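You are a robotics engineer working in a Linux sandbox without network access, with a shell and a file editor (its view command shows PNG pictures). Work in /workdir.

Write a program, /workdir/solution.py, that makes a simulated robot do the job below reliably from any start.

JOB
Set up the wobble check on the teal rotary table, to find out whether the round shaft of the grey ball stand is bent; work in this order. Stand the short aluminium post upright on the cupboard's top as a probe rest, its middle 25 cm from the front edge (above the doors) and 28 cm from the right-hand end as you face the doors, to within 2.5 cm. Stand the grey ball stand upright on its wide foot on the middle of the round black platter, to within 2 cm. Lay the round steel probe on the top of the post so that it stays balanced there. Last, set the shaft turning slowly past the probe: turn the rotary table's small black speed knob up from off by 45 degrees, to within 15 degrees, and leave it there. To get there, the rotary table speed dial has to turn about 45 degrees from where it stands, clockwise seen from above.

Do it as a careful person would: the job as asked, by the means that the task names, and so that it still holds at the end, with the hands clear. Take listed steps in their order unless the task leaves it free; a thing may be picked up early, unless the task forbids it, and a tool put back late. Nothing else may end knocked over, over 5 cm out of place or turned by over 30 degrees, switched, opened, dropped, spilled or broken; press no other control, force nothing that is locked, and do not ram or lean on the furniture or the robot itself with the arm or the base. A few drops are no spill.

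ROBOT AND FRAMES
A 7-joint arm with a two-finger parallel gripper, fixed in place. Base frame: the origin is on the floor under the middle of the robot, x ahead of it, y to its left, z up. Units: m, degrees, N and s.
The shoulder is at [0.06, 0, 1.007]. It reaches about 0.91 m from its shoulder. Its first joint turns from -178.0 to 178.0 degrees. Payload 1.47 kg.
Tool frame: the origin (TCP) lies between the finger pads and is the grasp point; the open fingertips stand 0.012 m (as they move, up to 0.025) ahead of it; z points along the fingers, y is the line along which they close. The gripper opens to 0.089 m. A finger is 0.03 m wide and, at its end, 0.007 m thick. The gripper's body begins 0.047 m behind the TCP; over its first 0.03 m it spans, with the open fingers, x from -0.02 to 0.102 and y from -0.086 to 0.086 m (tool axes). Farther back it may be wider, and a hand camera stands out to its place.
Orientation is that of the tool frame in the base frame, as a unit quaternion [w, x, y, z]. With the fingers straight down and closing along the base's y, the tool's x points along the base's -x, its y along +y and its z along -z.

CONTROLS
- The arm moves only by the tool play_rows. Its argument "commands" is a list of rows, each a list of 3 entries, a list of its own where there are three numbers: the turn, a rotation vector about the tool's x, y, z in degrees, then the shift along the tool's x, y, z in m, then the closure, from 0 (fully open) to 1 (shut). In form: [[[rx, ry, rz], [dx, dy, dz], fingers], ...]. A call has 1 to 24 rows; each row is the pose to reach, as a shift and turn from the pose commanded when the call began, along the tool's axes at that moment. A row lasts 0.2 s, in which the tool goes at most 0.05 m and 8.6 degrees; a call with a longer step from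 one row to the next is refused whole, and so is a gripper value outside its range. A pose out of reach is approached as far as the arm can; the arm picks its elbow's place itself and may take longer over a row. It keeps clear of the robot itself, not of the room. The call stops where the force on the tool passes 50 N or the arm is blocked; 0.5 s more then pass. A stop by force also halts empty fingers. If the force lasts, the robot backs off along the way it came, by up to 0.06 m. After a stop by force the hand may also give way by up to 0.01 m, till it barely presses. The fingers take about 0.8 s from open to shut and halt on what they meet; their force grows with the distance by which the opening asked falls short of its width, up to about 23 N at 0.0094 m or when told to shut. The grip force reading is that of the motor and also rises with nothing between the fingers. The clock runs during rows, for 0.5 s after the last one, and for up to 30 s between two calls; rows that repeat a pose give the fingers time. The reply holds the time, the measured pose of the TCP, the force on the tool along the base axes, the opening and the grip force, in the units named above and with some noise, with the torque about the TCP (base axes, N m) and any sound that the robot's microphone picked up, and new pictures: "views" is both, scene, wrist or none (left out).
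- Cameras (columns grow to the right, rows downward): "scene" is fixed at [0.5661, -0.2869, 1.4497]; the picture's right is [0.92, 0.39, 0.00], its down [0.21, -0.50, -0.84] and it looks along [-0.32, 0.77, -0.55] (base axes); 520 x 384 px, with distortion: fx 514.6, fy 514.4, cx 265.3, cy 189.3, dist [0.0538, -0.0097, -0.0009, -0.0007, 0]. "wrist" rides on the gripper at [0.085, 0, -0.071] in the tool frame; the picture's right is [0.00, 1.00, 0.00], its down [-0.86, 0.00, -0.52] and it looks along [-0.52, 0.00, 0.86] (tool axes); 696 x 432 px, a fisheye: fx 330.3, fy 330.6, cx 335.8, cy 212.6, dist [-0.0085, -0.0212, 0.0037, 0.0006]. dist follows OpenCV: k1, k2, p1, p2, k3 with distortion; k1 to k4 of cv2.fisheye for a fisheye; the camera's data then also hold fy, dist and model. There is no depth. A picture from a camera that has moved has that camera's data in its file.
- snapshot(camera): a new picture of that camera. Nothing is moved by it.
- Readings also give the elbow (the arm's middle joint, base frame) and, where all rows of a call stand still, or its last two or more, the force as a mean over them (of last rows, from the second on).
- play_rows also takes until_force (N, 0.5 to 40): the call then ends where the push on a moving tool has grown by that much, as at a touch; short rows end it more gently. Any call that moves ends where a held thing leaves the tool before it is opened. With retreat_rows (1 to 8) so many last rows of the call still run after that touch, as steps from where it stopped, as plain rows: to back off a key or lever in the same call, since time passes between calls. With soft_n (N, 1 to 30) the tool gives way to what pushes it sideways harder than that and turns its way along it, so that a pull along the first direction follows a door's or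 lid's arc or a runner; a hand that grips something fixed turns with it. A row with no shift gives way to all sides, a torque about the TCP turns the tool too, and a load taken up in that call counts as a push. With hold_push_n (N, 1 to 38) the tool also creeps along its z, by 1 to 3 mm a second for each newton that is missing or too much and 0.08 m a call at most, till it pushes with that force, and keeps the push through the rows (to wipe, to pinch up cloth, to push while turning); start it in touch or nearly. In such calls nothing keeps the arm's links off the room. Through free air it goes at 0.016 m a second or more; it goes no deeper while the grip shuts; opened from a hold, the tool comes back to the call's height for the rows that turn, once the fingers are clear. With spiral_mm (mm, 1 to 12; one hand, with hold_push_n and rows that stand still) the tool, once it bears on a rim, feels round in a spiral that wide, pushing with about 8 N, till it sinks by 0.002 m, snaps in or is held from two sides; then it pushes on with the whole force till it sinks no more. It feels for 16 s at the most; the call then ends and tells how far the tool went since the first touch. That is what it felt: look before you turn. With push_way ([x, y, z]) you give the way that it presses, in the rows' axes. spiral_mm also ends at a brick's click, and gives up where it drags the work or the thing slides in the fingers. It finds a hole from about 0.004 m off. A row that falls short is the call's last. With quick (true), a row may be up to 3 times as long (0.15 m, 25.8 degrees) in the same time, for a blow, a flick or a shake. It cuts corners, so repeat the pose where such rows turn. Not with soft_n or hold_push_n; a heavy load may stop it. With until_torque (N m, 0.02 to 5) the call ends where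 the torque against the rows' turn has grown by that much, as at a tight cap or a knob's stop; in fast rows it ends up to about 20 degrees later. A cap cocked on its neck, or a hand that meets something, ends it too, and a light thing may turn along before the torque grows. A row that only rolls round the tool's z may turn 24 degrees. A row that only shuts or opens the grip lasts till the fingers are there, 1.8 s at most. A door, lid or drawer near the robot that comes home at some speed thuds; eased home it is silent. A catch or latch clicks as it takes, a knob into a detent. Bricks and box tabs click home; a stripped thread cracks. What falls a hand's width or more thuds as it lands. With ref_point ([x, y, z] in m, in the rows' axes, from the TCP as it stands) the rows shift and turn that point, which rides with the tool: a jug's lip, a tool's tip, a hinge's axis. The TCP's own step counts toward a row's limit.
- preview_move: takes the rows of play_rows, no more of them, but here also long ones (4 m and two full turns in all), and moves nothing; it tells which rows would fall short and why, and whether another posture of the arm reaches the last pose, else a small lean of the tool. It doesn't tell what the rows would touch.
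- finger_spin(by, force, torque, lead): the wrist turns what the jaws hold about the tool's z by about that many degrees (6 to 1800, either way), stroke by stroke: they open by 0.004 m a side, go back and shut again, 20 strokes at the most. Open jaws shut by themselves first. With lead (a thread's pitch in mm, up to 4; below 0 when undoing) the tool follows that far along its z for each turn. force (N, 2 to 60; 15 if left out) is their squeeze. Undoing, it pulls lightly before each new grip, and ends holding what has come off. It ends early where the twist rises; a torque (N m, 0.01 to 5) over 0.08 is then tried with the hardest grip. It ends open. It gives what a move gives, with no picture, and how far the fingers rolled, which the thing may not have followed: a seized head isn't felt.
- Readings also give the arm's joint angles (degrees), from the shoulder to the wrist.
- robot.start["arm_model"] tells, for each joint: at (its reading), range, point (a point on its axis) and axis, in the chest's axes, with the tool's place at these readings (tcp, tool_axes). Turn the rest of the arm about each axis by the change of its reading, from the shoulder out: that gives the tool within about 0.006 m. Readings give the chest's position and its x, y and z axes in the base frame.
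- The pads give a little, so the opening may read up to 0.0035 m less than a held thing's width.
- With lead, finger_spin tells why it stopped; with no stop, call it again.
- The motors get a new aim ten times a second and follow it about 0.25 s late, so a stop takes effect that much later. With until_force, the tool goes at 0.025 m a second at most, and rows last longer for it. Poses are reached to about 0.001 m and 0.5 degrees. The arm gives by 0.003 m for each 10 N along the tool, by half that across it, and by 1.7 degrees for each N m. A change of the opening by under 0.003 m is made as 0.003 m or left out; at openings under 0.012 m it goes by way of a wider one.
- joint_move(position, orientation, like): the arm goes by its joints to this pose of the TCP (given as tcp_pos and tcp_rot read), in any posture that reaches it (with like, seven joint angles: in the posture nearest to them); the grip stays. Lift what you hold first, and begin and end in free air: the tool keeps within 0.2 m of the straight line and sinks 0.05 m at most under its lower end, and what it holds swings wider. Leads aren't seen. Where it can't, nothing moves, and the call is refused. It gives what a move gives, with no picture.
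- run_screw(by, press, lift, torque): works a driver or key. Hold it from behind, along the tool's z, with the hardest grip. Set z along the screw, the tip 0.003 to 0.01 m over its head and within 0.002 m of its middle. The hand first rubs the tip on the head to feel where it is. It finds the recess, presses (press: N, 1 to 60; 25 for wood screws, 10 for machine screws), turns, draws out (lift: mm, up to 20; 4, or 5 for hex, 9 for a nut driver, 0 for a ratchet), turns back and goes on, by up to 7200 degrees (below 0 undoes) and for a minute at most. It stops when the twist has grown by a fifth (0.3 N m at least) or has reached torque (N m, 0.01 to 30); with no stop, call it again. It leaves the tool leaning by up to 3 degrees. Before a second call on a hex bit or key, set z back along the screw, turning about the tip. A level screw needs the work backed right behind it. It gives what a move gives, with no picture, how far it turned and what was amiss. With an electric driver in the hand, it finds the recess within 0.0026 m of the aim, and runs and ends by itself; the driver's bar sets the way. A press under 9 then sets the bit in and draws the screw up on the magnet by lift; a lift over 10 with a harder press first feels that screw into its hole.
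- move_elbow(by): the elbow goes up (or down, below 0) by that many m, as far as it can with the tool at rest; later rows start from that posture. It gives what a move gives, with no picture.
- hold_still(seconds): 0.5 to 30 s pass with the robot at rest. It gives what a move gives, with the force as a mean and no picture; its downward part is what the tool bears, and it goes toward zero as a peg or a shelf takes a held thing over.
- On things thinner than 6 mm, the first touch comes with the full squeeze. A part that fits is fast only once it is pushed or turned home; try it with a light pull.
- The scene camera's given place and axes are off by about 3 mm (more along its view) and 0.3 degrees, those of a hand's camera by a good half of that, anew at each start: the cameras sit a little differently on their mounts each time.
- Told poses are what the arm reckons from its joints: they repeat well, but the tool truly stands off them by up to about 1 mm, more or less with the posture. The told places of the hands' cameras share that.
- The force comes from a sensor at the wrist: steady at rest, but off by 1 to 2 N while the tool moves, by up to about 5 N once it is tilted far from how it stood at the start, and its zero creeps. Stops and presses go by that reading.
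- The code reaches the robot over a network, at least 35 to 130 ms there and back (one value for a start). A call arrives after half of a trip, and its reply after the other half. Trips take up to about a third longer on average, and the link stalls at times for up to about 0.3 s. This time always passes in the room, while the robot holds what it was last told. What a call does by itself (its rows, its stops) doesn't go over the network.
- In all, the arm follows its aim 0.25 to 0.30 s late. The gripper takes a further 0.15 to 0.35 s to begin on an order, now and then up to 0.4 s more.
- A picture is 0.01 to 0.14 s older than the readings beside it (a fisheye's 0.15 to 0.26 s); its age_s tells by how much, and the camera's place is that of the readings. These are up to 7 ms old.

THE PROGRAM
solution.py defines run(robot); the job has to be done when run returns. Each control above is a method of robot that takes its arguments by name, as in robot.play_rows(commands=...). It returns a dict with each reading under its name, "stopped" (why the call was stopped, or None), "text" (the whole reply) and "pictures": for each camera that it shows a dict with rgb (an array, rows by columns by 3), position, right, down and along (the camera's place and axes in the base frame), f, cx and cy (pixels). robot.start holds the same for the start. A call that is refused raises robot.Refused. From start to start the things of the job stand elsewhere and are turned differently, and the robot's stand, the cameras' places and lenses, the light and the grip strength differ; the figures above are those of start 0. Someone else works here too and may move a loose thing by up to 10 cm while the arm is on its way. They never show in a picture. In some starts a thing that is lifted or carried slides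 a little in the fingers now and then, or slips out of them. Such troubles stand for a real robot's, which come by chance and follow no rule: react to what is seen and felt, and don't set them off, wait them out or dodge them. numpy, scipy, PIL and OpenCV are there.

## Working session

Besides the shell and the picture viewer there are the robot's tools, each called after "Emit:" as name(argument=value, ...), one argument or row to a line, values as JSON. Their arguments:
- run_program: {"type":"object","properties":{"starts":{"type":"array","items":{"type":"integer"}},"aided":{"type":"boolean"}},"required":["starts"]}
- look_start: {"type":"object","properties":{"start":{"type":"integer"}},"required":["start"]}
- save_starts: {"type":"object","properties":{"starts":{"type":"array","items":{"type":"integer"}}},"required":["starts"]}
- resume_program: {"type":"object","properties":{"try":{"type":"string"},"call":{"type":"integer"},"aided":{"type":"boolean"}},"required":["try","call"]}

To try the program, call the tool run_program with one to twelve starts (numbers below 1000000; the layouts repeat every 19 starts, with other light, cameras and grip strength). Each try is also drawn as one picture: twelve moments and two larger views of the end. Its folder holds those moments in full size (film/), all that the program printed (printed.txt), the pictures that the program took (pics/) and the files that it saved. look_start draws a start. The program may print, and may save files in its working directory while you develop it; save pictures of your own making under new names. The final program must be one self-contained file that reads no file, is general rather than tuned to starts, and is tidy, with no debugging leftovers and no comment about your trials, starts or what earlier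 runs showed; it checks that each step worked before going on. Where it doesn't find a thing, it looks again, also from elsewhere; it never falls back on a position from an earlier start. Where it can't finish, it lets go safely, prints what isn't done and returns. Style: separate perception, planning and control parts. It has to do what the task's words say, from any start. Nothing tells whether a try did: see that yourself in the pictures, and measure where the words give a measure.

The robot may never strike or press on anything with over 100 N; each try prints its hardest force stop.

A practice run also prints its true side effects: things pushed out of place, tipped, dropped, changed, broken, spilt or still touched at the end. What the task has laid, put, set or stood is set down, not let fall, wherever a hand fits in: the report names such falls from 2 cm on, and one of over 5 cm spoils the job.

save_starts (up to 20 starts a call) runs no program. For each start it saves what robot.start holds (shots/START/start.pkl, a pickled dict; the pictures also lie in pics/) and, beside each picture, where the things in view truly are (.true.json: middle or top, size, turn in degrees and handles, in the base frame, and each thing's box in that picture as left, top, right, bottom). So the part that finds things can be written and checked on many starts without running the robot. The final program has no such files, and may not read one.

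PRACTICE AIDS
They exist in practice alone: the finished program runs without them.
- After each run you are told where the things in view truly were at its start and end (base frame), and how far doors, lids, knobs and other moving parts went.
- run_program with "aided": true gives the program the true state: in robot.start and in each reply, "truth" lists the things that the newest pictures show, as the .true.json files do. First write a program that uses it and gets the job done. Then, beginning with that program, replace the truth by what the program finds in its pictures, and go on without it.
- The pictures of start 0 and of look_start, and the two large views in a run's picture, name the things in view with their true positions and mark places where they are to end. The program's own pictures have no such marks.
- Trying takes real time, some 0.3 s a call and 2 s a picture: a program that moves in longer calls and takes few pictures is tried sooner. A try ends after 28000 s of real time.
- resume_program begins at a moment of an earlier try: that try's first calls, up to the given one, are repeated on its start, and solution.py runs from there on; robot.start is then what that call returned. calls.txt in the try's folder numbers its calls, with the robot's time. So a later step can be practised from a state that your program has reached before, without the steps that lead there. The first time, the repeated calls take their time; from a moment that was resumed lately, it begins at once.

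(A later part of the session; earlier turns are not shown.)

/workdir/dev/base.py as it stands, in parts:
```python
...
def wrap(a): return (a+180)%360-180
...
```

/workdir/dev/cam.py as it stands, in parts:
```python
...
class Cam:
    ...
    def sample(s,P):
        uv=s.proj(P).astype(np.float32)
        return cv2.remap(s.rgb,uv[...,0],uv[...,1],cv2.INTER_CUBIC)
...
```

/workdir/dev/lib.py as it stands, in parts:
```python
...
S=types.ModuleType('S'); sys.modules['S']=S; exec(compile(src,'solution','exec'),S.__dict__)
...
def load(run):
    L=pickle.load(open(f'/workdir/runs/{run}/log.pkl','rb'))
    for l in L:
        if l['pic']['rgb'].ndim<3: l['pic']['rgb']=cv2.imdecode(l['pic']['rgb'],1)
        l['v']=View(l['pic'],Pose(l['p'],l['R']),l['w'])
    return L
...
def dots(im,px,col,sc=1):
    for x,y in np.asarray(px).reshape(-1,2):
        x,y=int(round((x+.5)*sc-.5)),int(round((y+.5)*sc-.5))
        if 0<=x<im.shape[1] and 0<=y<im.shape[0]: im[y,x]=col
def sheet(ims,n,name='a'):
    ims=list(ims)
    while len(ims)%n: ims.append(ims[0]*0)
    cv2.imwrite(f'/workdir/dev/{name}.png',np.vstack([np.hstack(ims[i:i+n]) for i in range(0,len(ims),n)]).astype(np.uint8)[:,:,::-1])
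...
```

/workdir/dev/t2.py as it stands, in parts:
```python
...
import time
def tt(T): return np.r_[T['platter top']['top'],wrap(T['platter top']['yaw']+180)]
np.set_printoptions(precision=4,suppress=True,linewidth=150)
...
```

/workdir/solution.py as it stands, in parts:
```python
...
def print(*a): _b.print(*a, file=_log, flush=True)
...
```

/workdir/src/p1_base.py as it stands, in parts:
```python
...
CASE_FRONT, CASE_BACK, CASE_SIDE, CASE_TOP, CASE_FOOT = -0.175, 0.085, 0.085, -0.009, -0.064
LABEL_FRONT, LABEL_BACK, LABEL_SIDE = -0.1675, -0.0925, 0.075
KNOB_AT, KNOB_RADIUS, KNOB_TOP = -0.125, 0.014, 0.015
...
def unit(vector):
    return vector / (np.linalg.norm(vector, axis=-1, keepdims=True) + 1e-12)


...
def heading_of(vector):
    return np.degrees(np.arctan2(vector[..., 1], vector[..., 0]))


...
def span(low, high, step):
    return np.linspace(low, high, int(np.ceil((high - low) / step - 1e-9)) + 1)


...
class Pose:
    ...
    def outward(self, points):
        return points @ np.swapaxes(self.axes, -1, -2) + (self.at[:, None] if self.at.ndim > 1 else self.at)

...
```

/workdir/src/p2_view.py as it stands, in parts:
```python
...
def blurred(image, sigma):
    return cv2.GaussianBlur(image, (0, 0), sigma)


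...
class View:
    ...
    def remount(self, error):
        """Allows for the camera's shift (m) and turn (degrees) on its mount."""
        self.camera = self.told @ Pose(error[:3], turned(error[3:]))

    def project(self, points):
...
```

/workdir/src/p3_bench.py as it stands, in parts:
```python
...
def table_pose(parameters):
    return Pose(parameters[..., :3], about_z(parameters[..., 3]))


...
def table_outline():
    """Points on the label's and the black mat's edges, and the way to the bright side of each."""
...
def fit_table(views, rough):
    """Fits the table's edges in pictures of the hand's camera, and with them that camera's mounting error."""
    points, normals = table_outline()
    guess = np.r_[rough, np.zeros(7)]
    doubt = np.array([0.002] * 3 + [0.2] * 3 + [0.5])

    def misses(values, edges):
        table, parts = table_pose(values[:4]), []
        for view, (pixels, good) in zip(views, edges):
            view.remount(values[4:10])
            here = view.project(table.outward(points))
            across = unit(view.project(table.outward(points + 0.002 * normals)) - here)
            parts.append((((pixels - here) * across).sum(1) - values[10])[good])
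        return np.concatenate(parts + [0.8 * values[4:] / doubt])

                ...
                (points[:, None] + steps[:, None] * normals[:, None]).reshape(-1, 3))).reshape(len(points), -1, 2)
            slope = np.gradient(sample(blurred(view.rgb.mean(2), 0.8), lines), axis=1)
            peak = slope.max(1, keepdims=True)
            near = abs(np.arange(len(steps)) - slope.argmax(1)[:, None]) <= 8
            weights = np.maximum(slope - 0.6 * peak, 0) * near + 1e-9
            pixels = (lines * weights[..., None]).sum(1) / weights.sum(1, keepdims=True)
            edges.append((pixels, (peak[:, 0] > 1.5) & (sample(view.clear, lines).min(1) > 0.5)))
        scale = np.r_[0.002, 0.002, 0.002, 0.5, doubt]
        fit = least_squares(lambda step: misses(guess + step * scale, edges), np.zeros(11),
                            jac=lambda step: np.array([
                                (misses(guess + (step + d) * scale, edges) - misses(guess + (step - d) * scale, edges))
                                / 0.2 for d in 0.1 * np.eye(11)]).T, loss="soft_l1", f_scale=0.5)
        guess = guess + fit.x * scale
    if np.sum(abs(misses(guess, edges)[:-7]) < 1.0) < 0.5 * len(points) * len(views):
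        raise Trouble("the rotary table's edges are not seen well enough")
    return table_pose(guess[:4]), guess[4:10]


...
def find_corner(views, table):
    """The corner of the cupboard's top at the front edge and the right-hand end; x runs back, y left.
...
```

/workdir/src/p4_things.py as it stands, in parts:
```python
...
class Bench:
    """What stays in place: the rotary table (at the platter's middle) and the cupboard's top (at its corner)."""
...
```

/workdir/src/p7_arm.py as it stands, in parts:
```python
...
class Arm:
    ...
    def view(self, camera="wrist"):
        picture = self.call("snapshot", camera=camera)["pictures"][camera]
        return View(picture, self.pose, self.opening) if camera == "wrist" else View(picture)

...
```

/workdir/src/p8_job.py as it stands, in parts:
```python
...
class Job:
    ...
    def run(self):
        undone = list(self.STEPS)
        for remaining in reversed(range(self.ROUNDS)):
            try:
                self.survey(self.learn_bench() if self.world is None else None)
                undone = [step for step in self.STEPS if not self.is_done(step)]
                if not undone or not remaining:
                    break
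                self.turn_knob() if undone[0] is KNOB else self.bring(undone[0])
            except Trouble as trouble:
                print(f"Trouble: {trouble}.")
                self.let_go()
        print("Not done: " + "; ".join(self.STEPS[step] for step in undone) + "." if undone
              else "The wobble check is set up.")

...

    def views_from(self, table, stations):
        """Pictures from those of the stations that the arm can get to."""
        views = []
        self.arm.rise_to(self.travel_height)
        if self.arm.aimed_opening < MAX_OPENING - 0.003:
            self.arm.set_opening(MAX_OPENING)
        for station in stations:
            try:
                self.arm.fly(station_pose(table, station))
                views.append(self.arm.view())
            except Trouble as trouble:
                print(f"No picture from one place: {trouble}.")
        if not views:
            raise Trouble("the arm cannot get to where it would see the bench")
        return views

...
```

```bash
cd /workdir; grep -h "table \|corner " runs/006_start*/log.txt; cat > dev/t10.py <<'E'
from lib import *
import sys
np.set_printoptions(precision=2,suppress=True,linewidth=170)
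def tt(T): return np.r_[T['platter top']['top'],wrap(T['platter top']['yaw']+180)]
points,normals=S.table_outline()
def edges_of(view,tab,reach=0.004):
    steps=span(-reach,reach,0.00025)
    lines=view.project(tab.outward((points[:,None]+steps[:,None]*normals[:,None]).reshape(-1,3))).reshape(len(points),-1,2)
    slope=np.gradient(sample(blurred(view.rgb.mean(2),0.8),lines),axis=1); peak=slope.max(1,keepdims=True)
    near=abs(np.arange(len(steps))-slope.argmax(1)[:,None])<=8
    w=np.maximum(slope-0.6*peak,0)*near+1e-9
    return (lines*w[...,None]).sum(1)/w.sum(1,keepdims=True),(peak[:,0]>1.5)&(sample(view.clear,lines).min(1)>0.5)
ring=points[:,2]==0
for r in sys.argv[1:]:
    L=load(r); tab=table_pose(tt(L[0]['truth']))
    V=[l['v'] for l in L if 'views_from' in l['tag']][:4]+[l['v'] for l in L if 'turn_knob' in l['tag']][:2]
    _,m0=fit_table(V[:4],tt(L[0]['truth']))
    for v in V: v.remount(m0)
    E=[edges_of(v,tab,0.005) for v in V]
    def res(x):
        P=points.copy()
        for k,n in enumerate(((0,-1,0),(0,1,0),(-1,0,0),(1,0,0))):
            sel=(~ring)&(normals@np.array(n)>0.9); P[sel]-=x[7+k]*1e-3*np.array(n)
        P[~ring,2]+=x[11]*1e-3; P[ring]+=x[12]*1e-3*normals[ring]; P[ring,2]+=x[13]*1e-3
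        out=[]
        for v,(px,g) in zip(V,E):
            v.remount(np.r_[x[:3]*1e-3,x[3:6]*0.1]); h=v.project(tab.outward(P)).astype(float); a=unit(v.project(tab.outward(P+0.002*normals))-h)
            out.append((((px-h)*a).sum(1)-x[6]*0.2)[g])
        return np.concatenate(out+[x[:6]*0.1,x[6:]*0.03])
    f=least_squares(res,np.zeros(14),jac=lambda x:np.array([(res(x+d)-res(x-d))/0.4 for d in 0.2*np.eye(14)]).T,loss='soft_l1',f_scale=0.3)
    x=f.x; print(r,len(V),'mount mm',x[:3],'deg',x[3:6]*.1,'bias px %.2f'%(x[6]*.2),'label L R B F',x[7:11],'label z %.1f'%x[11],'ring r %.1f z %.1f'%(x[12],x[13]),'med res %.2f'%np.median(abs(res(x))))
E
cd dev; python3 t10.py 006_start0 006_start1 006_start3 006_start16
```

```text
      table [0.5249 0.2699 0.878 ] -0.3 mount [-0.0016 -0.0039  0.0049 -0.2709  0.2924  0.4885]
      corner [0.2761 0.1211 0.814 ] -0.3 goal [0.5275 0.3999 0.814 ]
      table [0.524  0.2704 0.8752] -0.2 mount [-0.0006 -0.0007  0.0125 -0.1356  0.1077  0.2567]
      corner [0.2754 0.1223 0.8112] -0.2 goal [0.5265 0.4014 0.8112]
      table [0.5672 0.2434 0.8816] 44.9 mount [-8.000e-04 -1.900e-03 -2.000e-04 -3.727e-01  2.429e-01  7.450e-02]
      corner [ 0.4969 -0.0372  0.8176] 44.9 goal [0.4761 0.3375 0.8176]
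      table [0.5244 0.1703 0.883 ] -0.1 mount [-0.0016 -0.0027  0.0044 -0.5897  0.3171  0.2548]
      corner [0.2762 0.0217 0.819 ] -0.1 goal [0.5267 0.3013 0.819 ]
006_start0 4 mount mm [-0.18 -1.45  0.06] deg [0.08 0.09 0.42] bias px 0.28 label L R B F [ 0.95  0.5  -0.47  1.84] label z -3.2 ring r -1.2 z -0.4 med res 0.23
006_start1 4 mount mm [ 1.82 -0.66  6.4 ] deg [-0.18 -0.27  0.13] bias px 0.14 label L R B F [ 0.83  0.07 -1.52  2.44] label z -4.5 ring r -0.6 z -3.6 med res 0.17
006_start3 6 mount mm [-0.62 -0.2   3.19] deg [-0.2   0.16  0.34] bias px -0.47 label L R B F [ 0.1  -1.07 -1.78  1.09] label z -0.8 ring r -0.2 z 0.3 med res 0.21
006_start16 6 mount mm [ 1.34  0.47 -4.96] deg [-0.02 -0.07  0.11] bias px -0.19 label L R B F [ 0.81 -0.17 -2.5   2.87] label z -0.4 ring r 0.3 z -0.1 med res 0.26
```

```bash
cd /workdir; cat > dev/t11.py <<'E'
from lib import *
import sys
sys.argv=sys.argv[:1]
from t10 import *
ims=[]
for r in ['006_start0','006_start1']:
    L=load(r); tab=table_pose(tt(L[0]['truth']))
    for l in L[:4]:
        v=l['v']; q=v.project(tab.outward(points)); c=q.mean(0).astype(int)
        im=cv2.resize((255*(v.rgb/255)**0.7).astype(np.uint8),None,fx=2,fy=2); dots(im,q,(255,255,0),2)
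        im=np.pad(im,((300,300),(300,300),(0,0))); ims.append(im[2*c[1]+300-260:2*c[1]+300+260,2*c[0]+300-240:2*c[0]+300+240])
        print(r,l['pic']['age_s'],l['pic']['f'])
sheet(ims,4)
E
cd dev; python3 t11.py
```

```text
006_start0 0.177 330.3
006_start0 0.192 330.3
006_start0 0.167 330.3
006_start0 0.17 330.3
006_start1 0.197 330.3
006_start1 0.224 330.3
006_start1 0.212 330.3
006_start1 0.225 330.3
```

View /workdir/dev/a.png

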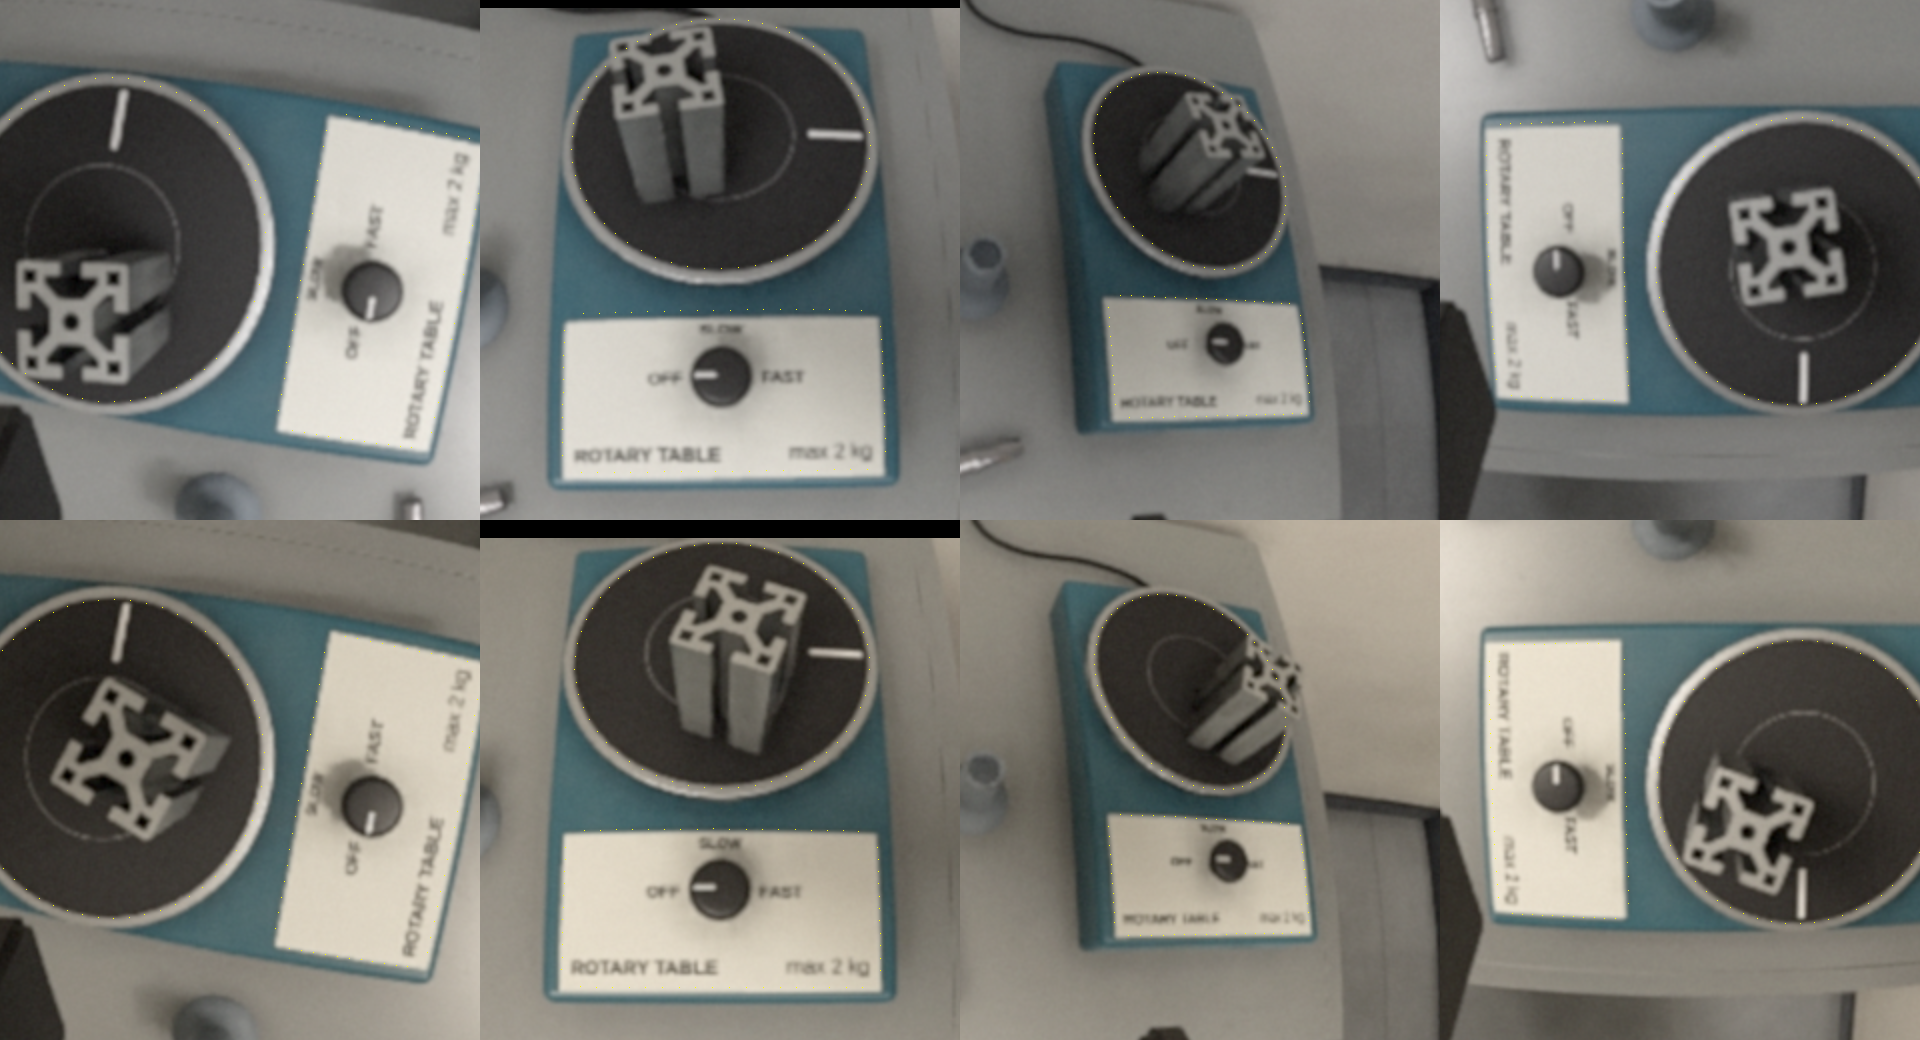

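```bash
cd /workdir; python3 - <<'E'
s=open('src/p1_base.py').read()
s=s.replace("LABEL_FRONT, LABEL_BACK, LABEL_SIDE = -0.1675, -0.0925, 0.075","LABEL_FRONT, LABEL_BACK, LABEL_SIDE = -0.169, -0.094, 0.075")
open('src/p1_base.py','w').write(s)
s=open('src/p3_bench.py').read()
s=s.replace("doubt = np.array([0.002] * 3 + [0.2] * 3 + [0.5])","doubt = np.array([0.0017, 0.0017, 0.0025, 0.2, 0.2, 0.2, 0.5])      # mounting shift and turn; spread of bright edges")
s=s.replace("        return np.concatenate(parts + [0.8 * values[4:] / doubt])","        return np.concatenate(parts)\n\n    def penalties(values, edges):\n        pixels = misses(values, edges)\n        return np.r_[0.25 * pixels / (1 + (pixels / 0.7) ** 2) ** 0.3, values[4:] / doubt]")
old=s[s.index("        fit = least_squares("):s.index("        guess = guess + fit.x")]
new='''        fit = least_squares(lambda step: penalties(guess + (step - 1) * scale, edges), np.ones(11), diff_step=0.05)
'''
s=s.replace(old,new).replace("guess = guess + fit.x * scale","guess = guess + (fit.x - 1) * scale").replace("abs(misses(guess, edges)[:-7])","abs(misses(guess, edges))")
open('src/p3_bench.py','w').write(s)
E
cat > dev/t12.py <<'E'
from lib import *
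import sys,time
np.set_printoptions(precision=1,suppress=True,linewidth=170)
def tt(T): return np.r_[T['platter top']['top'],wrap(T['platter top']['yaw']+180)]
for r in sys.argv[1:]:
    L=load(r); T=L[0]['truth']; t0=tt(T); V=[l['v'] for l in L if 'views_from' in l['tag']][:4] or [l['v'] for l in L[:2]]
    t=time.time(); tab,m=fit_table(V,t0+[0.003,-0.003,0.004,1]); c=find_corner(V,tab); B=Bench(tab,c); g=table_pose(t0).outward(np.array([0.005,0.13,-0.064]))
    print(r,'err',(tab.at-t0[:3])*1000,'%.1f'%(heading_of(tab.axes[:,0])-t0[3]),'mount',m[:3]*1000,m[3:]*10,'goal',(B.post_goal-g)*1000,'%.1fs'%(time.time()-t))
E
cd dev; python3 t12.py 006_start0 006_start1 006_start3 006_start16 003_start0 004_start{1,2,3,4,7}
```

```text
006_start0 err [ 0.9  0.1 -1.5] 0.0 mount [ 0.2 -1.3 -0.6] [1.1 0.2 1.6] goal [-3.2  0.1 -1.5] 0.9s
006_start1 err [-0.1  0.2  1.5] -0.0 mount [0.3 0.5 0.8] [ 0. -0. -0.] goal [-5.1  1.2  1.5] 0.9s
006_start3 err [0.4 0.3 2.9] 0.0 mount [ 0.2  0.6 -0.5] [-0.7  0.4  1. ] goal [-3.6  0.3  2.9] 0.9s
006_start16 err [-1.1  0.1 -2.2] -0.1 mount [ 0.5  0.2 -0.8] [-0.3  0.4  0.6] goal [-4.6 -1.9 -2.2] 0.8s
003_start0 err [ 2.8 -0.9 -0.4] 0.2 mount [ 0.6  0.  -0.1] [ 0.1  0.4 -0.2] goal [-0.7 -0.9 -0.4] 0.4s
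004_start1 err [-0.4  1.3  3.3] -0.0 mount [0.6 0.3 0. ] [-0.1  0.5 -0.1] goal [-4.3  1.3  3.3] 0.4s
004_start2 err [ 2.6 -0.2  0.4] -0.3 mount [-1.   0.5  0.3] [-0.3 -0.9  0.5] goal [-0.8  0.8  0.4] 0.4s
004_start3 err [ 0.8 -0.4  0.1] -0.0 mount [-0.   1.2  0.4] [-0.8 -0.1  0.3] goal [-5.2 -0.4  0.1] 0.5s
004_start4 err [ 0.6 -0.8 -1.9] -0.0 mount [ 1.1  0.1 -0.1] [ 0.1  0.9 -0.3] goal [-3.3  0.2 -1.9] 0.5s
004_start7 err [-1.2  0.3  1.6] -0.1 mount [ 0.6 -0.  -0.1] [ 0.1  0.5 -0.2] goal [-4.9  0.3  1.6] 0.5s
```

```bash
cd /workdir; ls; ls src dev runs; wc -l src/*; cat dev/build.sh; cat dev/harness.txt
```

```text
dev
pics
runs
shots
solution.py
src
start0
dev:
a.png
aided1_DO_NOT_RUN.txt
b.png
base.py
build.sh
cam.py
chroma.py
harness.txt
hook_inhand.txt
ik.py
lib.py
m_scene_0.png
m_scene_1.png
m_scene_2.png
m_wrist_0.png
m_wrist_1.png
m_wrist_2.png
meas.py
mont.py
sheet.py
t1.py
t10.py
t11.py
t12.py
t2.py
t3.py
t4.py
t5.py
t6.py
t7.py
t8.py
t9.py
tab.py

runs:
002_start0
003_start0
004_start1
004_start16
004_start2
004_start3
004_start4
004_start7
005_start0
006_start0
006_start1
006_start16
006_start3

src:
p1_base.py
p2_view.py
p3_bench.py
p4_things.py
p5_world.py
p6_plan.py
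p7_arm.py
p8_job.py
  165 src/p1_base.py
  126 src/p2_view.py
  211 src/p3_bench.py
  294 src/p4_things.py
  108 src/p5_world.py
  223 src/p6_plan.py
  108 src/p7_arm.py
  219 src/p8_job.py
 1454 total
#!/bin/bash
# build.sh final | dev [hook files]
cd /workdir
if [ "$1" = final ]; then cat src/p*.py > solution.py; else shift; cat src/p*.py dev/harness.txt "$@" > solution.py; fi
python3 -c "import ast;ast.parse(open('/workdir/solution.py').read())" && wc -l solution.py


# ---------------- development harness (not part of the final program)
import builtins as _b, pickle as _pk, time as _t, traceback as _tb
_log = open('log.txt', 'w'); _t0 = _t.time()
def print(*a): _b.print(*a, file=_log, flush=True)
class _Stop(BaseException): pass
class _Proxy:
    def __init__(s, r):
        s._r, s.start, s.Refused, s.n, s.last, s.shots, s.truth = r, r.start, r.Refused, 0, r.start, [], {}
        s.note(r.start)
    def note(s, rep):
        for t in rep.get('truth') or []: s.truth[t['name']] = t
    def short(s):
        o = ''
        for n, k in (('short aluminium post', 'P'), ('grey ball stand', 'S'), ('steel probe', 'R')):
            t = s.truth.get(n)
            if t: o += f" {k}{t['centre']}/{t['yaw']:.0f}/{t['tilt']}".replace(', ', ',')
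        return o
    def __getattr__(s, name):
        f = getattr(s._r, name)
        def g(**kw):
            s.n += 1
            if s.n > 700 or _t.time() - _t0 > 1500: raise _Stop()
            who = '<'.join(x.name for x in _tb.extract_stack()[-7:-2][::-1] if x.name not in ('run', 'call', 'play', '<genexpr>', '<listcomp>'))
            try: rep = f(**kw)
            except s.Refused as e:
                print(s.n, name, who, 'REFUSED', e); raise
            s.note(rep)
            if name == 'snapshot':
                pic = dict(rep['pictures'][kw['camera']]); pic['rgb'] = cv2.imencode('.png', pic['rgb'])[1]
                w, x, y, z = s.last['tcp_rot']
                s.shots.append(dict(tag=who, n=s.n, pic=pic, truth=dict(s.truth), p=np.array(s.last['tcp_pos']), R=Rotation.from_quat([x, y, z, w]).as_matrix(), w=s.last['width']))
                print(s.n, 'SNAP', len(s.shots) - 1, who, s.short())
            elif name == 'preview_move': print(s.n, 'preview', rep['text'][:150].split('truth')[0].strip())
            else:
                s.last = l = rep; w, x, y, z = l['tcp_rot']
                an = tool_angles(Rotation.from_quat([x, y, z, w]).as_matrix()).round().tolist()
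                print(s.n, who, f"t{l['clock']} p{l['tcp_pos']} a{an} F{l['ft_force']} w{l['width']} q{[round(v) for v in l['joint angles']]}".replace(', ', ','),
                      'STOP ' + l['stopped'][:60] if l['stopped'] else '', l.get('heard', ''), 'SHORT' if 'out of reach' in l['text'] else '')
            return rep
        return g
def _d(p): return f"{p.at.round(3).tolist()} ax{p.axis.round(2).tolist()}".replace(', ', ',')
_refit, _search, _knob, _fit, _corner = refit, search, read_knob, fit_table, find_corner
_depth = [0]
def refit(thing, views, pose):
    p, sc = _refit(thing, views, pose)
    if not _depth[0]: print('      refit', thing.name, _d(p), f'{sc:.2f}')
    return p, sc
def search(thing, views, spots):
    _depth[0] += 1; t = _t.time(); F = _search(thing, views, spots); _depth[0] -= 1
    print('      search', thing.name, f'{_t.time()-t:.0f}s', ' | '.join(f'{_d(p)} {sc:.2f}' for p, sc in F[:3])); return F
def read_knob(v, b):
    m, a = _knob(v, b); print('      knob', m.round(4), round(a, 1)); return m, a
def fit_table(v, r):
    t, m = _fit(v, r); print('      table', t.at.round(4), heading_of(t.axes[:, 0]).round(1), 'mount', m.round(4)); return t, m
def find_corner(v, t):
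    c = _corner(v, t); print('      corner', c.at.round(4), heading_of(c.axes[:, 0]).round(1), 'goal', Bench(t, c).post_goal.round(4)); return c
def run(robot):
    r = _Proxy(robot); job = Job(r)
    try:
        _hook(job, r); job.run()
    except _Stop: print('HARNESS STOP')
    except Exception: print(_tb.format_exc()); _b.print('CRASH', _tb.format_exc()[-300:])
    _pk.dump(r.shots, open('log.pkl', 'wb'))
    print('real', round(_t.time() - _t0))
    _log.close()
    _b.print(' '.join(l.strip()[:70] for l in open('log.txt') if l[:1].isalpha()))
def _hook(job, r): pass
```

```bash
cd /workdir; cat src/p1_base.py src/p2_view.py src/p3_bench.py
```

```text
"""Sets up the wobble check on the rotary table.

The post goes to its place on the cupboard's top, the ball stand onto the platter, the probe
onto the post, and last the speed knob is turned up. Parts: sizes, geometry, perception,
planning, control, the job. Units are m, degrees and N; points are in the base frame.
"""
from dataclasses import dataclass, replace
from functools import cache, cached_property
from itertools import islice

import cv2
import numpy as np
from scipy.optimize import least_squares
from scipy.spatial.transform import Rotation

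# ======================================================================================
# What the job asks, and the sizes of the things
# ======================================================================================

POST_FROM_FRONT, POST_FROM_END = 0.25, 0.28
KNOB_TURN = 45.0

POST_SIDE, POST_HEIGHT = 0.040, 0.080
STAND_HEIGHT, STAND_FOOT, STAND_SHAFT = 0.062, 0.026, 0.0122    # the last two are radii
STAND_RIM, STAND_CONE = 0.004, 0.018                            # heights at which the cone begins and ends
PROBE_LENGTH, PROBE_RADIUS = 0.088, 0.008

# The rotary table in its own frame: from the middle of the platter's top, to the back, left and up.
PLATTER_RADIUS, MAT_RADIUS = 0.080, 0.075
CASE_FRONT, CASE_BACK, CASE_SIDE, CASE_TOP, CASE_FOOT = -0.175, 0.085, 0.085, -0.009, -0.064
LABEL_FRONT, LABEL_BACK, LABEL_SIDE = -0.169, -0.094, 0.075
KNOB_AT, KNOB_RADIUS, KNOB_TOP = -0.125, 0.014, 0.015

CUPBOARD_DEPTH, DOOR_THICKNESS = 0.45, 0.019

MAX_OPENING = 0.089
HAND_CAMERA = np.array([0.085, 0.0, -0.071])
WRIST_BEHIND_TCP = 0.247
UP = np.array([0.0, 0.0, 1.0])


class Trouble(Exception):
    """A move or a search did not work out; the step may be tried again."""


# ======================================================================================
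# Geometry
# ======================================================================================

def wrap(angle, period=360.0):
    return (angle + period / 2) % period - period / 2


def unit(vector):
    return vector / (np.linalg.norm(vector, axis=-1, keepdims=True) + 1e-12)


def level(heading):
    """The level unit vector with this heading."""
    angle = np.radians(heading)
    return np.stack([np.cos(angle), np.sin(angle), np.zeros_like(angle)], -1)


def heading_of(vector):
    return np.degrees(np.arctan2(vector[..., 1], vector[..., 0]))


def turned(rotation_vector):
    return Rotation.from_rotvec(rotation_vector, degrees=True).as_matrix()


def about_z(angle):
    return turned(np.multiply.outer(angle, UP))


def tool_axes(heading, tilt=0.0, lean=0.0):
    """Fingers down with the camera's side toward the heading, leant sideways, then tilted camera up."""
    return (about_z(heading) @ turned(np.multiply.outer(180.0 + lean, [1, 0, 0]))
            @ turned(np.multiply.outer(tilt, [0, 1, 0])))


def tool_angles(axes):
    """The heading, tilt and lean that give these tool axes."""
    return np.degrees([np.arctan2(axes[..., 0, 1], -axes[..., 1, 1]), np.arctan2(axes[..., 2, 0], -axes[..., 2, 2]),
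                       np.arcsin(np.clip(-axes[..., 2, 1], -1, 1))])


def lattice(*ticks):
    """All combinations of the ticks, one in each row."""
    return np.stack(np.meshgrid(*ticks, indexing="ij"), -1).reshape(-1, len(ticks)).astype(float)


def span(low, high, step):
    return np.linspace(low, high, int(np.ceil((high - low) / step - 1e-9)) + 1)


@dataclass
class Pose:
    """A place and three axes (the columns); with leading dimensions, many of them."""
    at: np.ndarray
    axes: np.ndarray

    def outward(self, points):
        return points @ np.swapaxes(self.axes, -1, -2) + (self.at[:, None] if self.at.ndim > 1 else self.at)

    def inward(self, points):
        return (points - self.at) @ self.axes

    def __matmul__(self, other):
        return Pose(self.at + (self.axes @ other.at[..., None])[..., 0], self.axes @ other.axes)

    def __getitem__(self, index):
        return Pose(self.at[index], self.axes[index])

    def inverse(self):
        return Pose(-self.at @ self.axes, self.axes.T)

    def raised(self, by):
        return Pose(self.at + np.multiply.outer(by, UP), self.axes)

    def at_height(self, height):
        return self.raised(height - self.at[2])

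    @property
    def axis(self):
        """A thing's long axis, or the way in which the fingers point."""
        return self.axes[..., 2]


def angle_between(first, second):
    """The turn that leads from one pose's axes to the other's."""
    return np.degrees(np.arccos(np.clip(((first.axes * second.axes).sum((-1, -2)) - 1) / 2, -1, 1)))


def fingertip_reach(opening):
    """How far the fingertips stand ahead of the TCP; they swing forward as they close."""
    return np.sqrt(0.055 ** 2 - (opening / 2 - 0.009) ** 2) - 0.030


def hand_blocks(opening):
    """The hand as blocks in the tool frame, each given by its low and high corner."""
    tip, inside = fingertip_reach(opening), opening / 2
    blocks = [((-0.022, -0.052, -0.085), (0.022, 0.052, -0.047)),
              ((-0.045, -0.055, -0.290), (0.045, 0.055, -0.085)),
              ((0.066, -0.020, -0.095), (0.103, 0.020, -0.052))]
    for start, end, thickness in ((0.0, 0.012, 0.007), (0.012, 0.036, 0.012), (0.036, 0.052, 0.022),
                                  (0.052, 0.090, 0.041)):
        for low, high in ((inside, inside + thickness), (-inside - thickness, -inside)):
            blocks.append(((-0.016, low, tip - end), (0.016, high, tip - start)))
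    return np.array(blocks)


def block_points(low, high, step):
    """Points over the faces of a block."""
    points = lattice(*(span(a, b, step) for a, b in zip(low, high)))
    return points[np.any(np.isclose(points, low) | np.isclose(points, high), axis=1)]


@cache
def hand_points(opening):
    """Points over the hand, closest together on the fingers."""
    return np.vstack([block_points(low, high, 0.008 if low[2] > -0.04 else 0.016 if low[2] > -0.1 else 0.03)
                      for low, high in hand_blocks(opening)])


# ======================================================================================
# Perception: pictures
# ======================================================================================

def blurred(image, sigma):
    return cv2.GaussianBlur(image, (0, 0), sigma)


def ramp(values, low, high):
    return np.clip((values - low) / (high - low), 0.0, 1.0)


def sample(image, pixels):
    """The image's values at any array of pixel positions; 0 outside of it."""
    flat = pixels.reshape(-1, 2).astype(np.float32)
    padded = np.pad(flat, ((0, -len(flat) % 1024), (0, 0))).reshape(-1, 1024, 2)
    values = cv2.remap(image, padded, None, cv2.INTER_LINEAR)
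    return values.reshape(-1, *image.shape[2:])[:len(flat)].reshape(pixels.shape[:-1] + image.shape[2:])


class View:
    """A picture with its camera's model; for the hand's camera also the tool's pose and opening."""

    def __init__(self, picture, tool=None, opening=None):
        self.rgb = np.asarray(picture["rgb"], np.float32)
        self.told = Pose(np.array(picture["position"], float),
                         np.array([picture["right"], picture["down"], picture["along"]], float).T)
        self.camera = self.told
        self.focal = np.array([picture["f"], picture.get("fy", picture["f"])])
        self.middle = np.array([picture["cx"], picture["cy"]])
        self.dist = list(picture.get("dist", [])) + [0.0] * 5
        self.fisheye = picture.get("model") == "fisheye"
        self.tool, self.opening = tool, opening
        self.cast = None

    def remount(self, error):
        """Allows for the camera's shift (m) and turn (degrees) on its mount."""
        self.camera = self.told @ Pose(error[:3], turned(error[3:]))

    def project(self, points):
        local = self.camera.inward(points).astype(np.float32)
        x, y, z = local[..., 0], local[..., 1], local[..., 2]
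        k = self.dist
        if self.fisheye:
            radius = np.sqrt(x * x + y * y) + 1e-9
            angle = np.minimum(np.arctan2(radius, z), 1.5)
            a2 = angle * angle
            scale = angle * (1 + a2 * (k[0] + a2 * (k[1] + a2 * (k[2] + a2 * k[3])))) / radius
            x, y = x * scale, y * scale
        else:
            z = np.maximum(z, 1e-3)
            x, y = x / z, y / z
            r2 = np.minimum(x * x + y * y, 2.0)
            scale = 1 + r2 * (k[0] + r2 * (k[1] + r2 * k[4]))
            x, y = (x * scale + 2 * k[2] * x * y + k[3] * (r2 + 2 * x * x),
                    y * scale + 2 * k[3] * x * y + k[2] * (r2 + 2 * y * y))
        return np.stack([x * self.focal[0] + self.middle[0], y * self.focal[1] + self.middle[1]], -1)

    def rays(self, pixels):
        matrix = np.array([[self.focal[0], 0, self.middle[0]], [0, self.focal[1], self.middle[1]], [0, 0, 1]])
        pixels = np.asarray(pixels, float).reshape(-1, 1, 2)
        flat = (cv2.fisheye.undistortPoints(pixels, matrix, np.array(self.dist[:4])) if self.fisheye
                else cv2.undistortPoints(pixels, matrix, np.array(self.dist[:5])))[:, 0]
        return unit(np.c_[flat, np.ones(len(flat))] @ self.camera.axes.T)

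    def on_level(self, pixels, height):
        """Where the pixels' rays meet a level plane."""
        rays = self.rays(pixels)
        return self.camera.at + rays * ((height - self.camera.at[2]) / rays[:, 2])[:, None]

    def pixel_size(self, point):
        return np.linalg.norm(point - self.camera.at, axis=-1) / self.focal[0]

    @cached_property
    def clear(self):
        """1 where the picture shows the room, 0 on the hand and outside of the lens's circle."""
        mask = np.ones(self.rgb.shape[:2], np.uint8)
        if self.fisheye:
            rows, columns = np.indices(mask.shape)
            mask[np.hypot(columns - self.middle[0], rows - self.middle[1]) > 1.02 * self.focal[0]] = 0
        if self.tool is not None:
            blocks = hand_blocks(self.opening)
            for low, high in blocks[blocks[:, 0, 0] < 0]:
                outline = self.project(self.tool.outward(block_points(low, high, 0.02)))
                cv2.fillConvexPoly(mask, cv2.convexHull(np.round(outline).astype(np.int32)), 0)
        return cv2.erode(mask, np.ones((5, 5), np.uint8), borderValue=0).astype(np.float32)

    @cached_property
    def colour(self):
        """The picture without its colour cast: the one given, or else that of its middle tones."""
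        soft = blurred(self.rgb, 1.0)
        cast = self.cast
        if cast is None:
            tones = soft[(self.clear > 0) & (soft.mean(2) > 45) & (soft.mean(2) < 230)]
            cast = np.median(tones / tones.mean(1, keepdims=True), axis=0) if len(tones) else np.ones(3)
        return (soft / cast).astype(np.float32)

    def chroma(self, plus, minus):
        return (self.colour[..., plus] - self.colour[..., minus]) / (self.colour.mean(2) + 15)

    @cached_property
    def light(self):
        return np.log(blurred(self.rgb.mean(2), 0.6) + 15)

    @cached_property
    def teal(self):
        return ramp(self.chroma(1, 0), 0.12, 0.28) * ramp(self.chroma(2, 0), 0.2, 0.4)

    @cached_property
    def slate(self):
        """How much each pixel has the blue-grey of the ball stand."""
        blue, green = self.chroma(2, 0), self.chroma(1, 0)
        return (ramp(blue, 0.03, 0.07) * ramp(green, 0.010, 0.030) * ramp(green, 0.15, 0.10)
                * ramp(0.85 * blue - green, 0.0, 0.012))

    @cached_property
    def warmth(self):
        """Red over green: steel looks a little warmer than the cupboard's paint."""
        return self.chroma(0, 1)

    @cached_property
    def busy(self):
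        """How much fine contrast there is around each pixel."""
        return ramp(blurred(abs(blurred(self.light, 0.8) - blurred(self.light, 3.0)), 5.0), 0.0, 0.04)


# ======================================================================================
# Perception: fitting tools
# ======================================================================================

def weighted_mean(values, weights):
    return (values * weights).sum(-1) / (weights.sum(-1) + 1e-6)


def correlation(values, pattern, weights, floor):
    """Normalised correlation along the last axis; a spread below the floor counts as blank."""
    values = values - weighted_mean(values, weights)[..., None]
    pattern = pattern - weighted_mean(pattern, weights)[..., None]
    return weighted_mean(values * pattern, weights) / np.sqrt(
        (weighted_mean(values ** 2, weights) + floor ** 2) * weighted_mean(pattern ** 2, weights) + 1e-9)


def in_batches(score, candidates, size=1000):
    return np.concatenate([score(candidates[i:i + size]) for i in range(0, len(candidates), size)])


def climb(score, start, spread, rounds=9, count=120):
    """The best parameters near the start and their score, by the cross-entropy method."""
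    random = np.random.default_rng(0)
    best = mean = np.array(start, float)
    shape, top = np.diag(spread), -np.inf
    for _ in range(rounds):
        tries = mean + random.standard_normal((count, len(shape))) @ shape
        tries[0] = best
        scores = score(tries)
        order = np.argsort(-scores)[:count // 8]
        best, top = tries[order[0]], scores[order[0]]
        shape = (tries[order] - mean) / np.sqrt(len(order))
        mean = tries[order].mean(0)
    return best, float(top)


def distinct_best(places, scores, count, apart):
    """Indices of the best candidates that lie apart from each other."""
    scores, chosen = scores.copy(), []
    while len(chosen) < count and np.isfinite(scores).any():
        chosen.append(int(np.argmax(scores)))
        scores[np.linalg.norm(places - places[chosen[-1]], axis=1) < apart] = -np.inf
    return chosen


def blob_middles(mask, count, least):
    """The middles of the largest blobs."""
    _, _, stats, middles = cv2.connectedComponentsWithStats(mask.astype(np.uint8))
    areas = stats[1:, cv2.CC_STAT_AREA]
    return [middles[1 + i] for i in np.argsort(-areas)[:count] if areas[i] >= least]


# ======================================================================================
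# Perception: the rotary table, the cupboard and the knob
# ======================================================================================

def table_pose(parameters):
    return Pose(parameters[..., :3], about_z(parameters[..., 3]))


def table_match(views, parameters):
    """How well the teal case, the white label and the black platter lie where they should."""
    back, left = lattice(span(CASE_FRONT - 0.02, CASE_BACK + 0.02, 0.0125), span(-0.105, 0.105, 0.0125)).T
    points = np.c_[back, left, np.full(len(back), CASE_TOP)]
    case = (back > CASE_FRONT) & (back < CASE_BACK) & (abs(left) < CASE_SIDE)
    label = (back > LABEL_FRONT) & (back < LABEL_BACK) & (abs(left) < LABEL_SIDE)
    platter = np.hypot(back, left) < PLATTER_RADIUS
    teal = 1.0 * (case & ~label & ~platter)
    light = np.select([label, platter, case], [1.0, -1.0, -0.4], 0.3)
    total, weight = 0.0, 0.3
    for view in views:
        pixels = view.project(table_pose(parameters).outward(points))
        seen = sample(view.clear, pixels)
        share = ramp(seen.mean(-1), 0.3, 0.8)
        total = total + share * (correlation(sample(blurred(view.teal, 2), pixels), teal, seen, 0.1)
                                 + correlation(sample(blurred(view.light, 2), pixels), light, seen, 0.1)) / 2
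        weight = weight + share
    return total / weight


def find_table(views):
    """The rotary table's rough place and heading, searched along the rays to teal blobs; or None."""
    seeds = []
    for view in views:
        mask = cv2.morphologyEx(1.0 * (view.teal * view.clear > 0.5), cv2.MORPH_CLOSE, np.ones((15, 15)))
        for middle in blob_middles(mask, 3, 150):
            for distance, heading in lattice(span(0.2, 1.6, 0.035), span(0, 345, 15)):
                point = view.camera.at + distance * view.rays(middle)[0]
                if 0.3 < point[2] < 1.2 and np.hypot(*point[:2]) < 1.1:
                    seeds.append([*(point + 0.045 * level(heading) + 0.02 * UP), heading])
    if not seeds:
        return None
    seeds = np.array(seeds)
    scores = in_batches(lambda tries: table_match(views, tries), seeds)
    fits = [climb(lambda tries: table_match(views, tries), seeds[i], [0.02, 0.02, 0.02, 8.0], rounds=12)
            for i in distinct_best(seeds * [1, 1, 1, 0.002], scores, 5, 0.06)]
    parameters, score = max(fits, key=lambda fit: fit[1])
    return parameters if score > 0.35 else None


def table_outline():
    """Points on the label's and the black mat's edges, and the way to the bright side of each."""
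    along, across = span(LABEL_FRONT + 0.008, LABEL_BACK - 0.008, 0.006), span(-0.066, 0.066, 0.008)
    points, normals = [], []
    for backs, lefts, normal in ((along, [LABEL_SIDE], (0, -1, 0)), (along, [-LABEL_SIDE], (0, 1, 0)),
                                 ([LABEL_BACK], across, (-1, 0, 0)), ([LABEL_FRONT], across, (1, 0, 0))):
        points.append(lattice(backs, lefts, [CASE_TOP]))
        normals.append(np.tile(normal, (len(points[-1]), 1)))
    ring = level(span(0, 354, 6))
    return np.vstack(points + [MAT_RADIUS * ring]), np.vstack(normals + [ring])


def fit_table(views, rough):
    """Fits the table's edges in pictures of the hand's camera, and with them that camera's mounting error."""
    points, normals = table_outline()
    guess = np.r_[rough, np.zeros(7)]
    doubt = np.array([0.0017, 0.0017, 0.0025, 0.2, 0.2, 0.2, 0.5])      # mounting shift and turn; spread of bright edges

    def misses(values, edges):
        table, parts = table_pose(values[:4]), []
        for view, (pixels, good) in zip(views, edges):
            view.remount(values[4:10])
            here = view.project(table.outward(points))
            across = unit(view.project(table.outward(points + 0.002 * normals)) - here)
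            parts.append((((pixels - here) * across).sum(1) - values[10])[good])
        return np.concatenate(parts)

    def penalties(values, edges):
        pixels = misses(values, edges)
        return np.r_[0.25 * pixels / (1 + (pixels / 0.7) ** 2) ** 0.3, values[4:] / doubt]

    for reach in (0.012, 0.005, 0.003):
        steps, edges = span(-reach, reach, 0.00025), []
        for view in views:
            view.remount(guess[4:10])
            lines = view.project(table_pose(guess[:4]).outward(
                (points[:, None] + steps[:, None] * normals[:, None]).reshape(-1, 3))).reshape(len(points), -1, 2)
            slope = np.gradient(sample(blurred(view.rgb.mean(2), 0.8), lines), axis=1)
            peak = slope.max(1, keepdims=True)
            near = abs(np.arange(len(steps)) - slope.argmax(1)[:, None]) <= 8
            weights = np.maximum(slope - 0.6 * peak, 0) * near + 1e-9
            pixels = (lines * weights[..., None]).sum(1) / weights.sum(1, keepdims=True)
            edges.append((pixels, (peak[:, 0] > 1.5) & (sample(view.clear, lines).min(1) > 0.5)))
        scale = np.r_[0.002, 0.002, 0.002, 0.5, doubt]
        fit = least_squares(lambda step: penalties(guess + (step - 1) * scale, edges), np.ones(11), diff_step=0.05)
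        guess = guess + (fit.x - 1) * scale
    if np.sum(abs(misses(guess, edges)) < 1.0) < 0.5 * len(points) * len(views):
        raise Trouble("the rotary table's edges are not seen well enough")
    return table_pose(guess[:4]), guess[4:10]


def hidden_by_block(view, pose, low, high):
    """1 at the pixels which a block covers."""
    mask = np.zeros(view.clear.shape, np.float32)
    outline = view.project(pose.outward(block_points(np.array(low), np.array(high), 0.03)))
    return cv2.fillConvexPoly(mask, cv2.convexHull(np.round(outline).astype(np.int32)), 1.0)


def find_corner(views, table):
    """The corner of the cupboard's top at the front edge and the right-hand end; x runs back, y left.

    The front edge is the dark joint above the doors, with the doors' own edge just beyond it.
    """
    masks = [view.clear * (1 - hidden_by_block(view, table, (CASE_FRONT - 0.004, -CASE_SIDE - 0.004, CASE_FOOT),
                                               (CASE_BACK + 0.004, CASE_SIDE + 0.004, 0.003))) for view in views]
    images = [np.log(blurred(view.rgb, 0.6) + 15) for view in views]

    def strips(frame, offsets, stations, swap):
        points = lattice(offsets, stations, [0.0])[:, [1, 0, 2] if swap else [0, 1, 2]]
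        for view, image, mask in zip(views, images, masks):
            pixels = view.project(frame.outward(points)).reshape(len(offsets), len(stations), 2)
            yield sample(image, pixels), sample(mask, pixels) > 0.99

    def away(strip, by):
        return np.roll(strip, -by, axis=0)

    def step(colours, seen):
        """For each line, the share of it along which the colour changes, taken over short stretches."""
        change = cv2.blur(away(colours, 2) - away(colours, -2), (7, 1))
        both = away(seen, 3) & away(seen, -3)
        both[:3] = both[-3:] = False
        return (ramp(np.abs(change).max(-1), 0.01, 0.10) * both).sum(1), both.sum(1)

    def joint(colours, seen):
        light = cv2.blur(colours.mean(-1), (5, 1))
        both = away(seen, 4) & away(seen, -4)
        both[:4] = both[-4:] = False
        return (ramp(np.minimum(away(light, 4), away(light, -4)) - light, 0.01, 0.08) * both).sum(1), both.sum(1)

    def pooled(test, samples):
        sums, counts = np.sum([test(*strip) for strip in samples], axis=0)
        return sums / np.maximum(counts, 50)

    offsets, fronts = span(-0.45, CASE_FRONT, 0.001), []
    for skew in span(-12, 12, 0.4):
        frame = Pose(table.at + CASE_FOOT * UP, table.axes @ about_z(skew))
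        samples = list(strips(frame, offsets, span(-0.10, 0.30, 0.004), False))
        scores = pooled(joint, samples) + 0.3 * away(pooled(step, samples), -round(DOOR_THICKNESS / 0.001))
        fronts.append((scores.max(), offsets[scores.argmax()], frame))
    front_score, front, frame = max(fronts, key=lambda found: found[0])

    offsets = span(-0.40, -CASE_SIDE, 0.001)
    samples = list(strips(frame, offsets, span(front + 0.01, front + CUPBOARD_DEPTH - 0.03, 0.004), True))
    scores = pooled(step, samples)
    scores = np.convolve(scores, np.ones(3) / 3, "same")
    peaks = np.flatnonzero((scores > 0.75 * scores.max()) & (scores >= cv2.dilate(scores, np.ones((15, 1)))[:, 0]))
    if front_score < 0.5 or scores.max() < 0.45:
        raise Trouble("the cupboard's edges are not seen well enough")
    return Pose(frame.outward(np.array([front, offsets[peaks[-1]], 0.0])), frame.axes)
```

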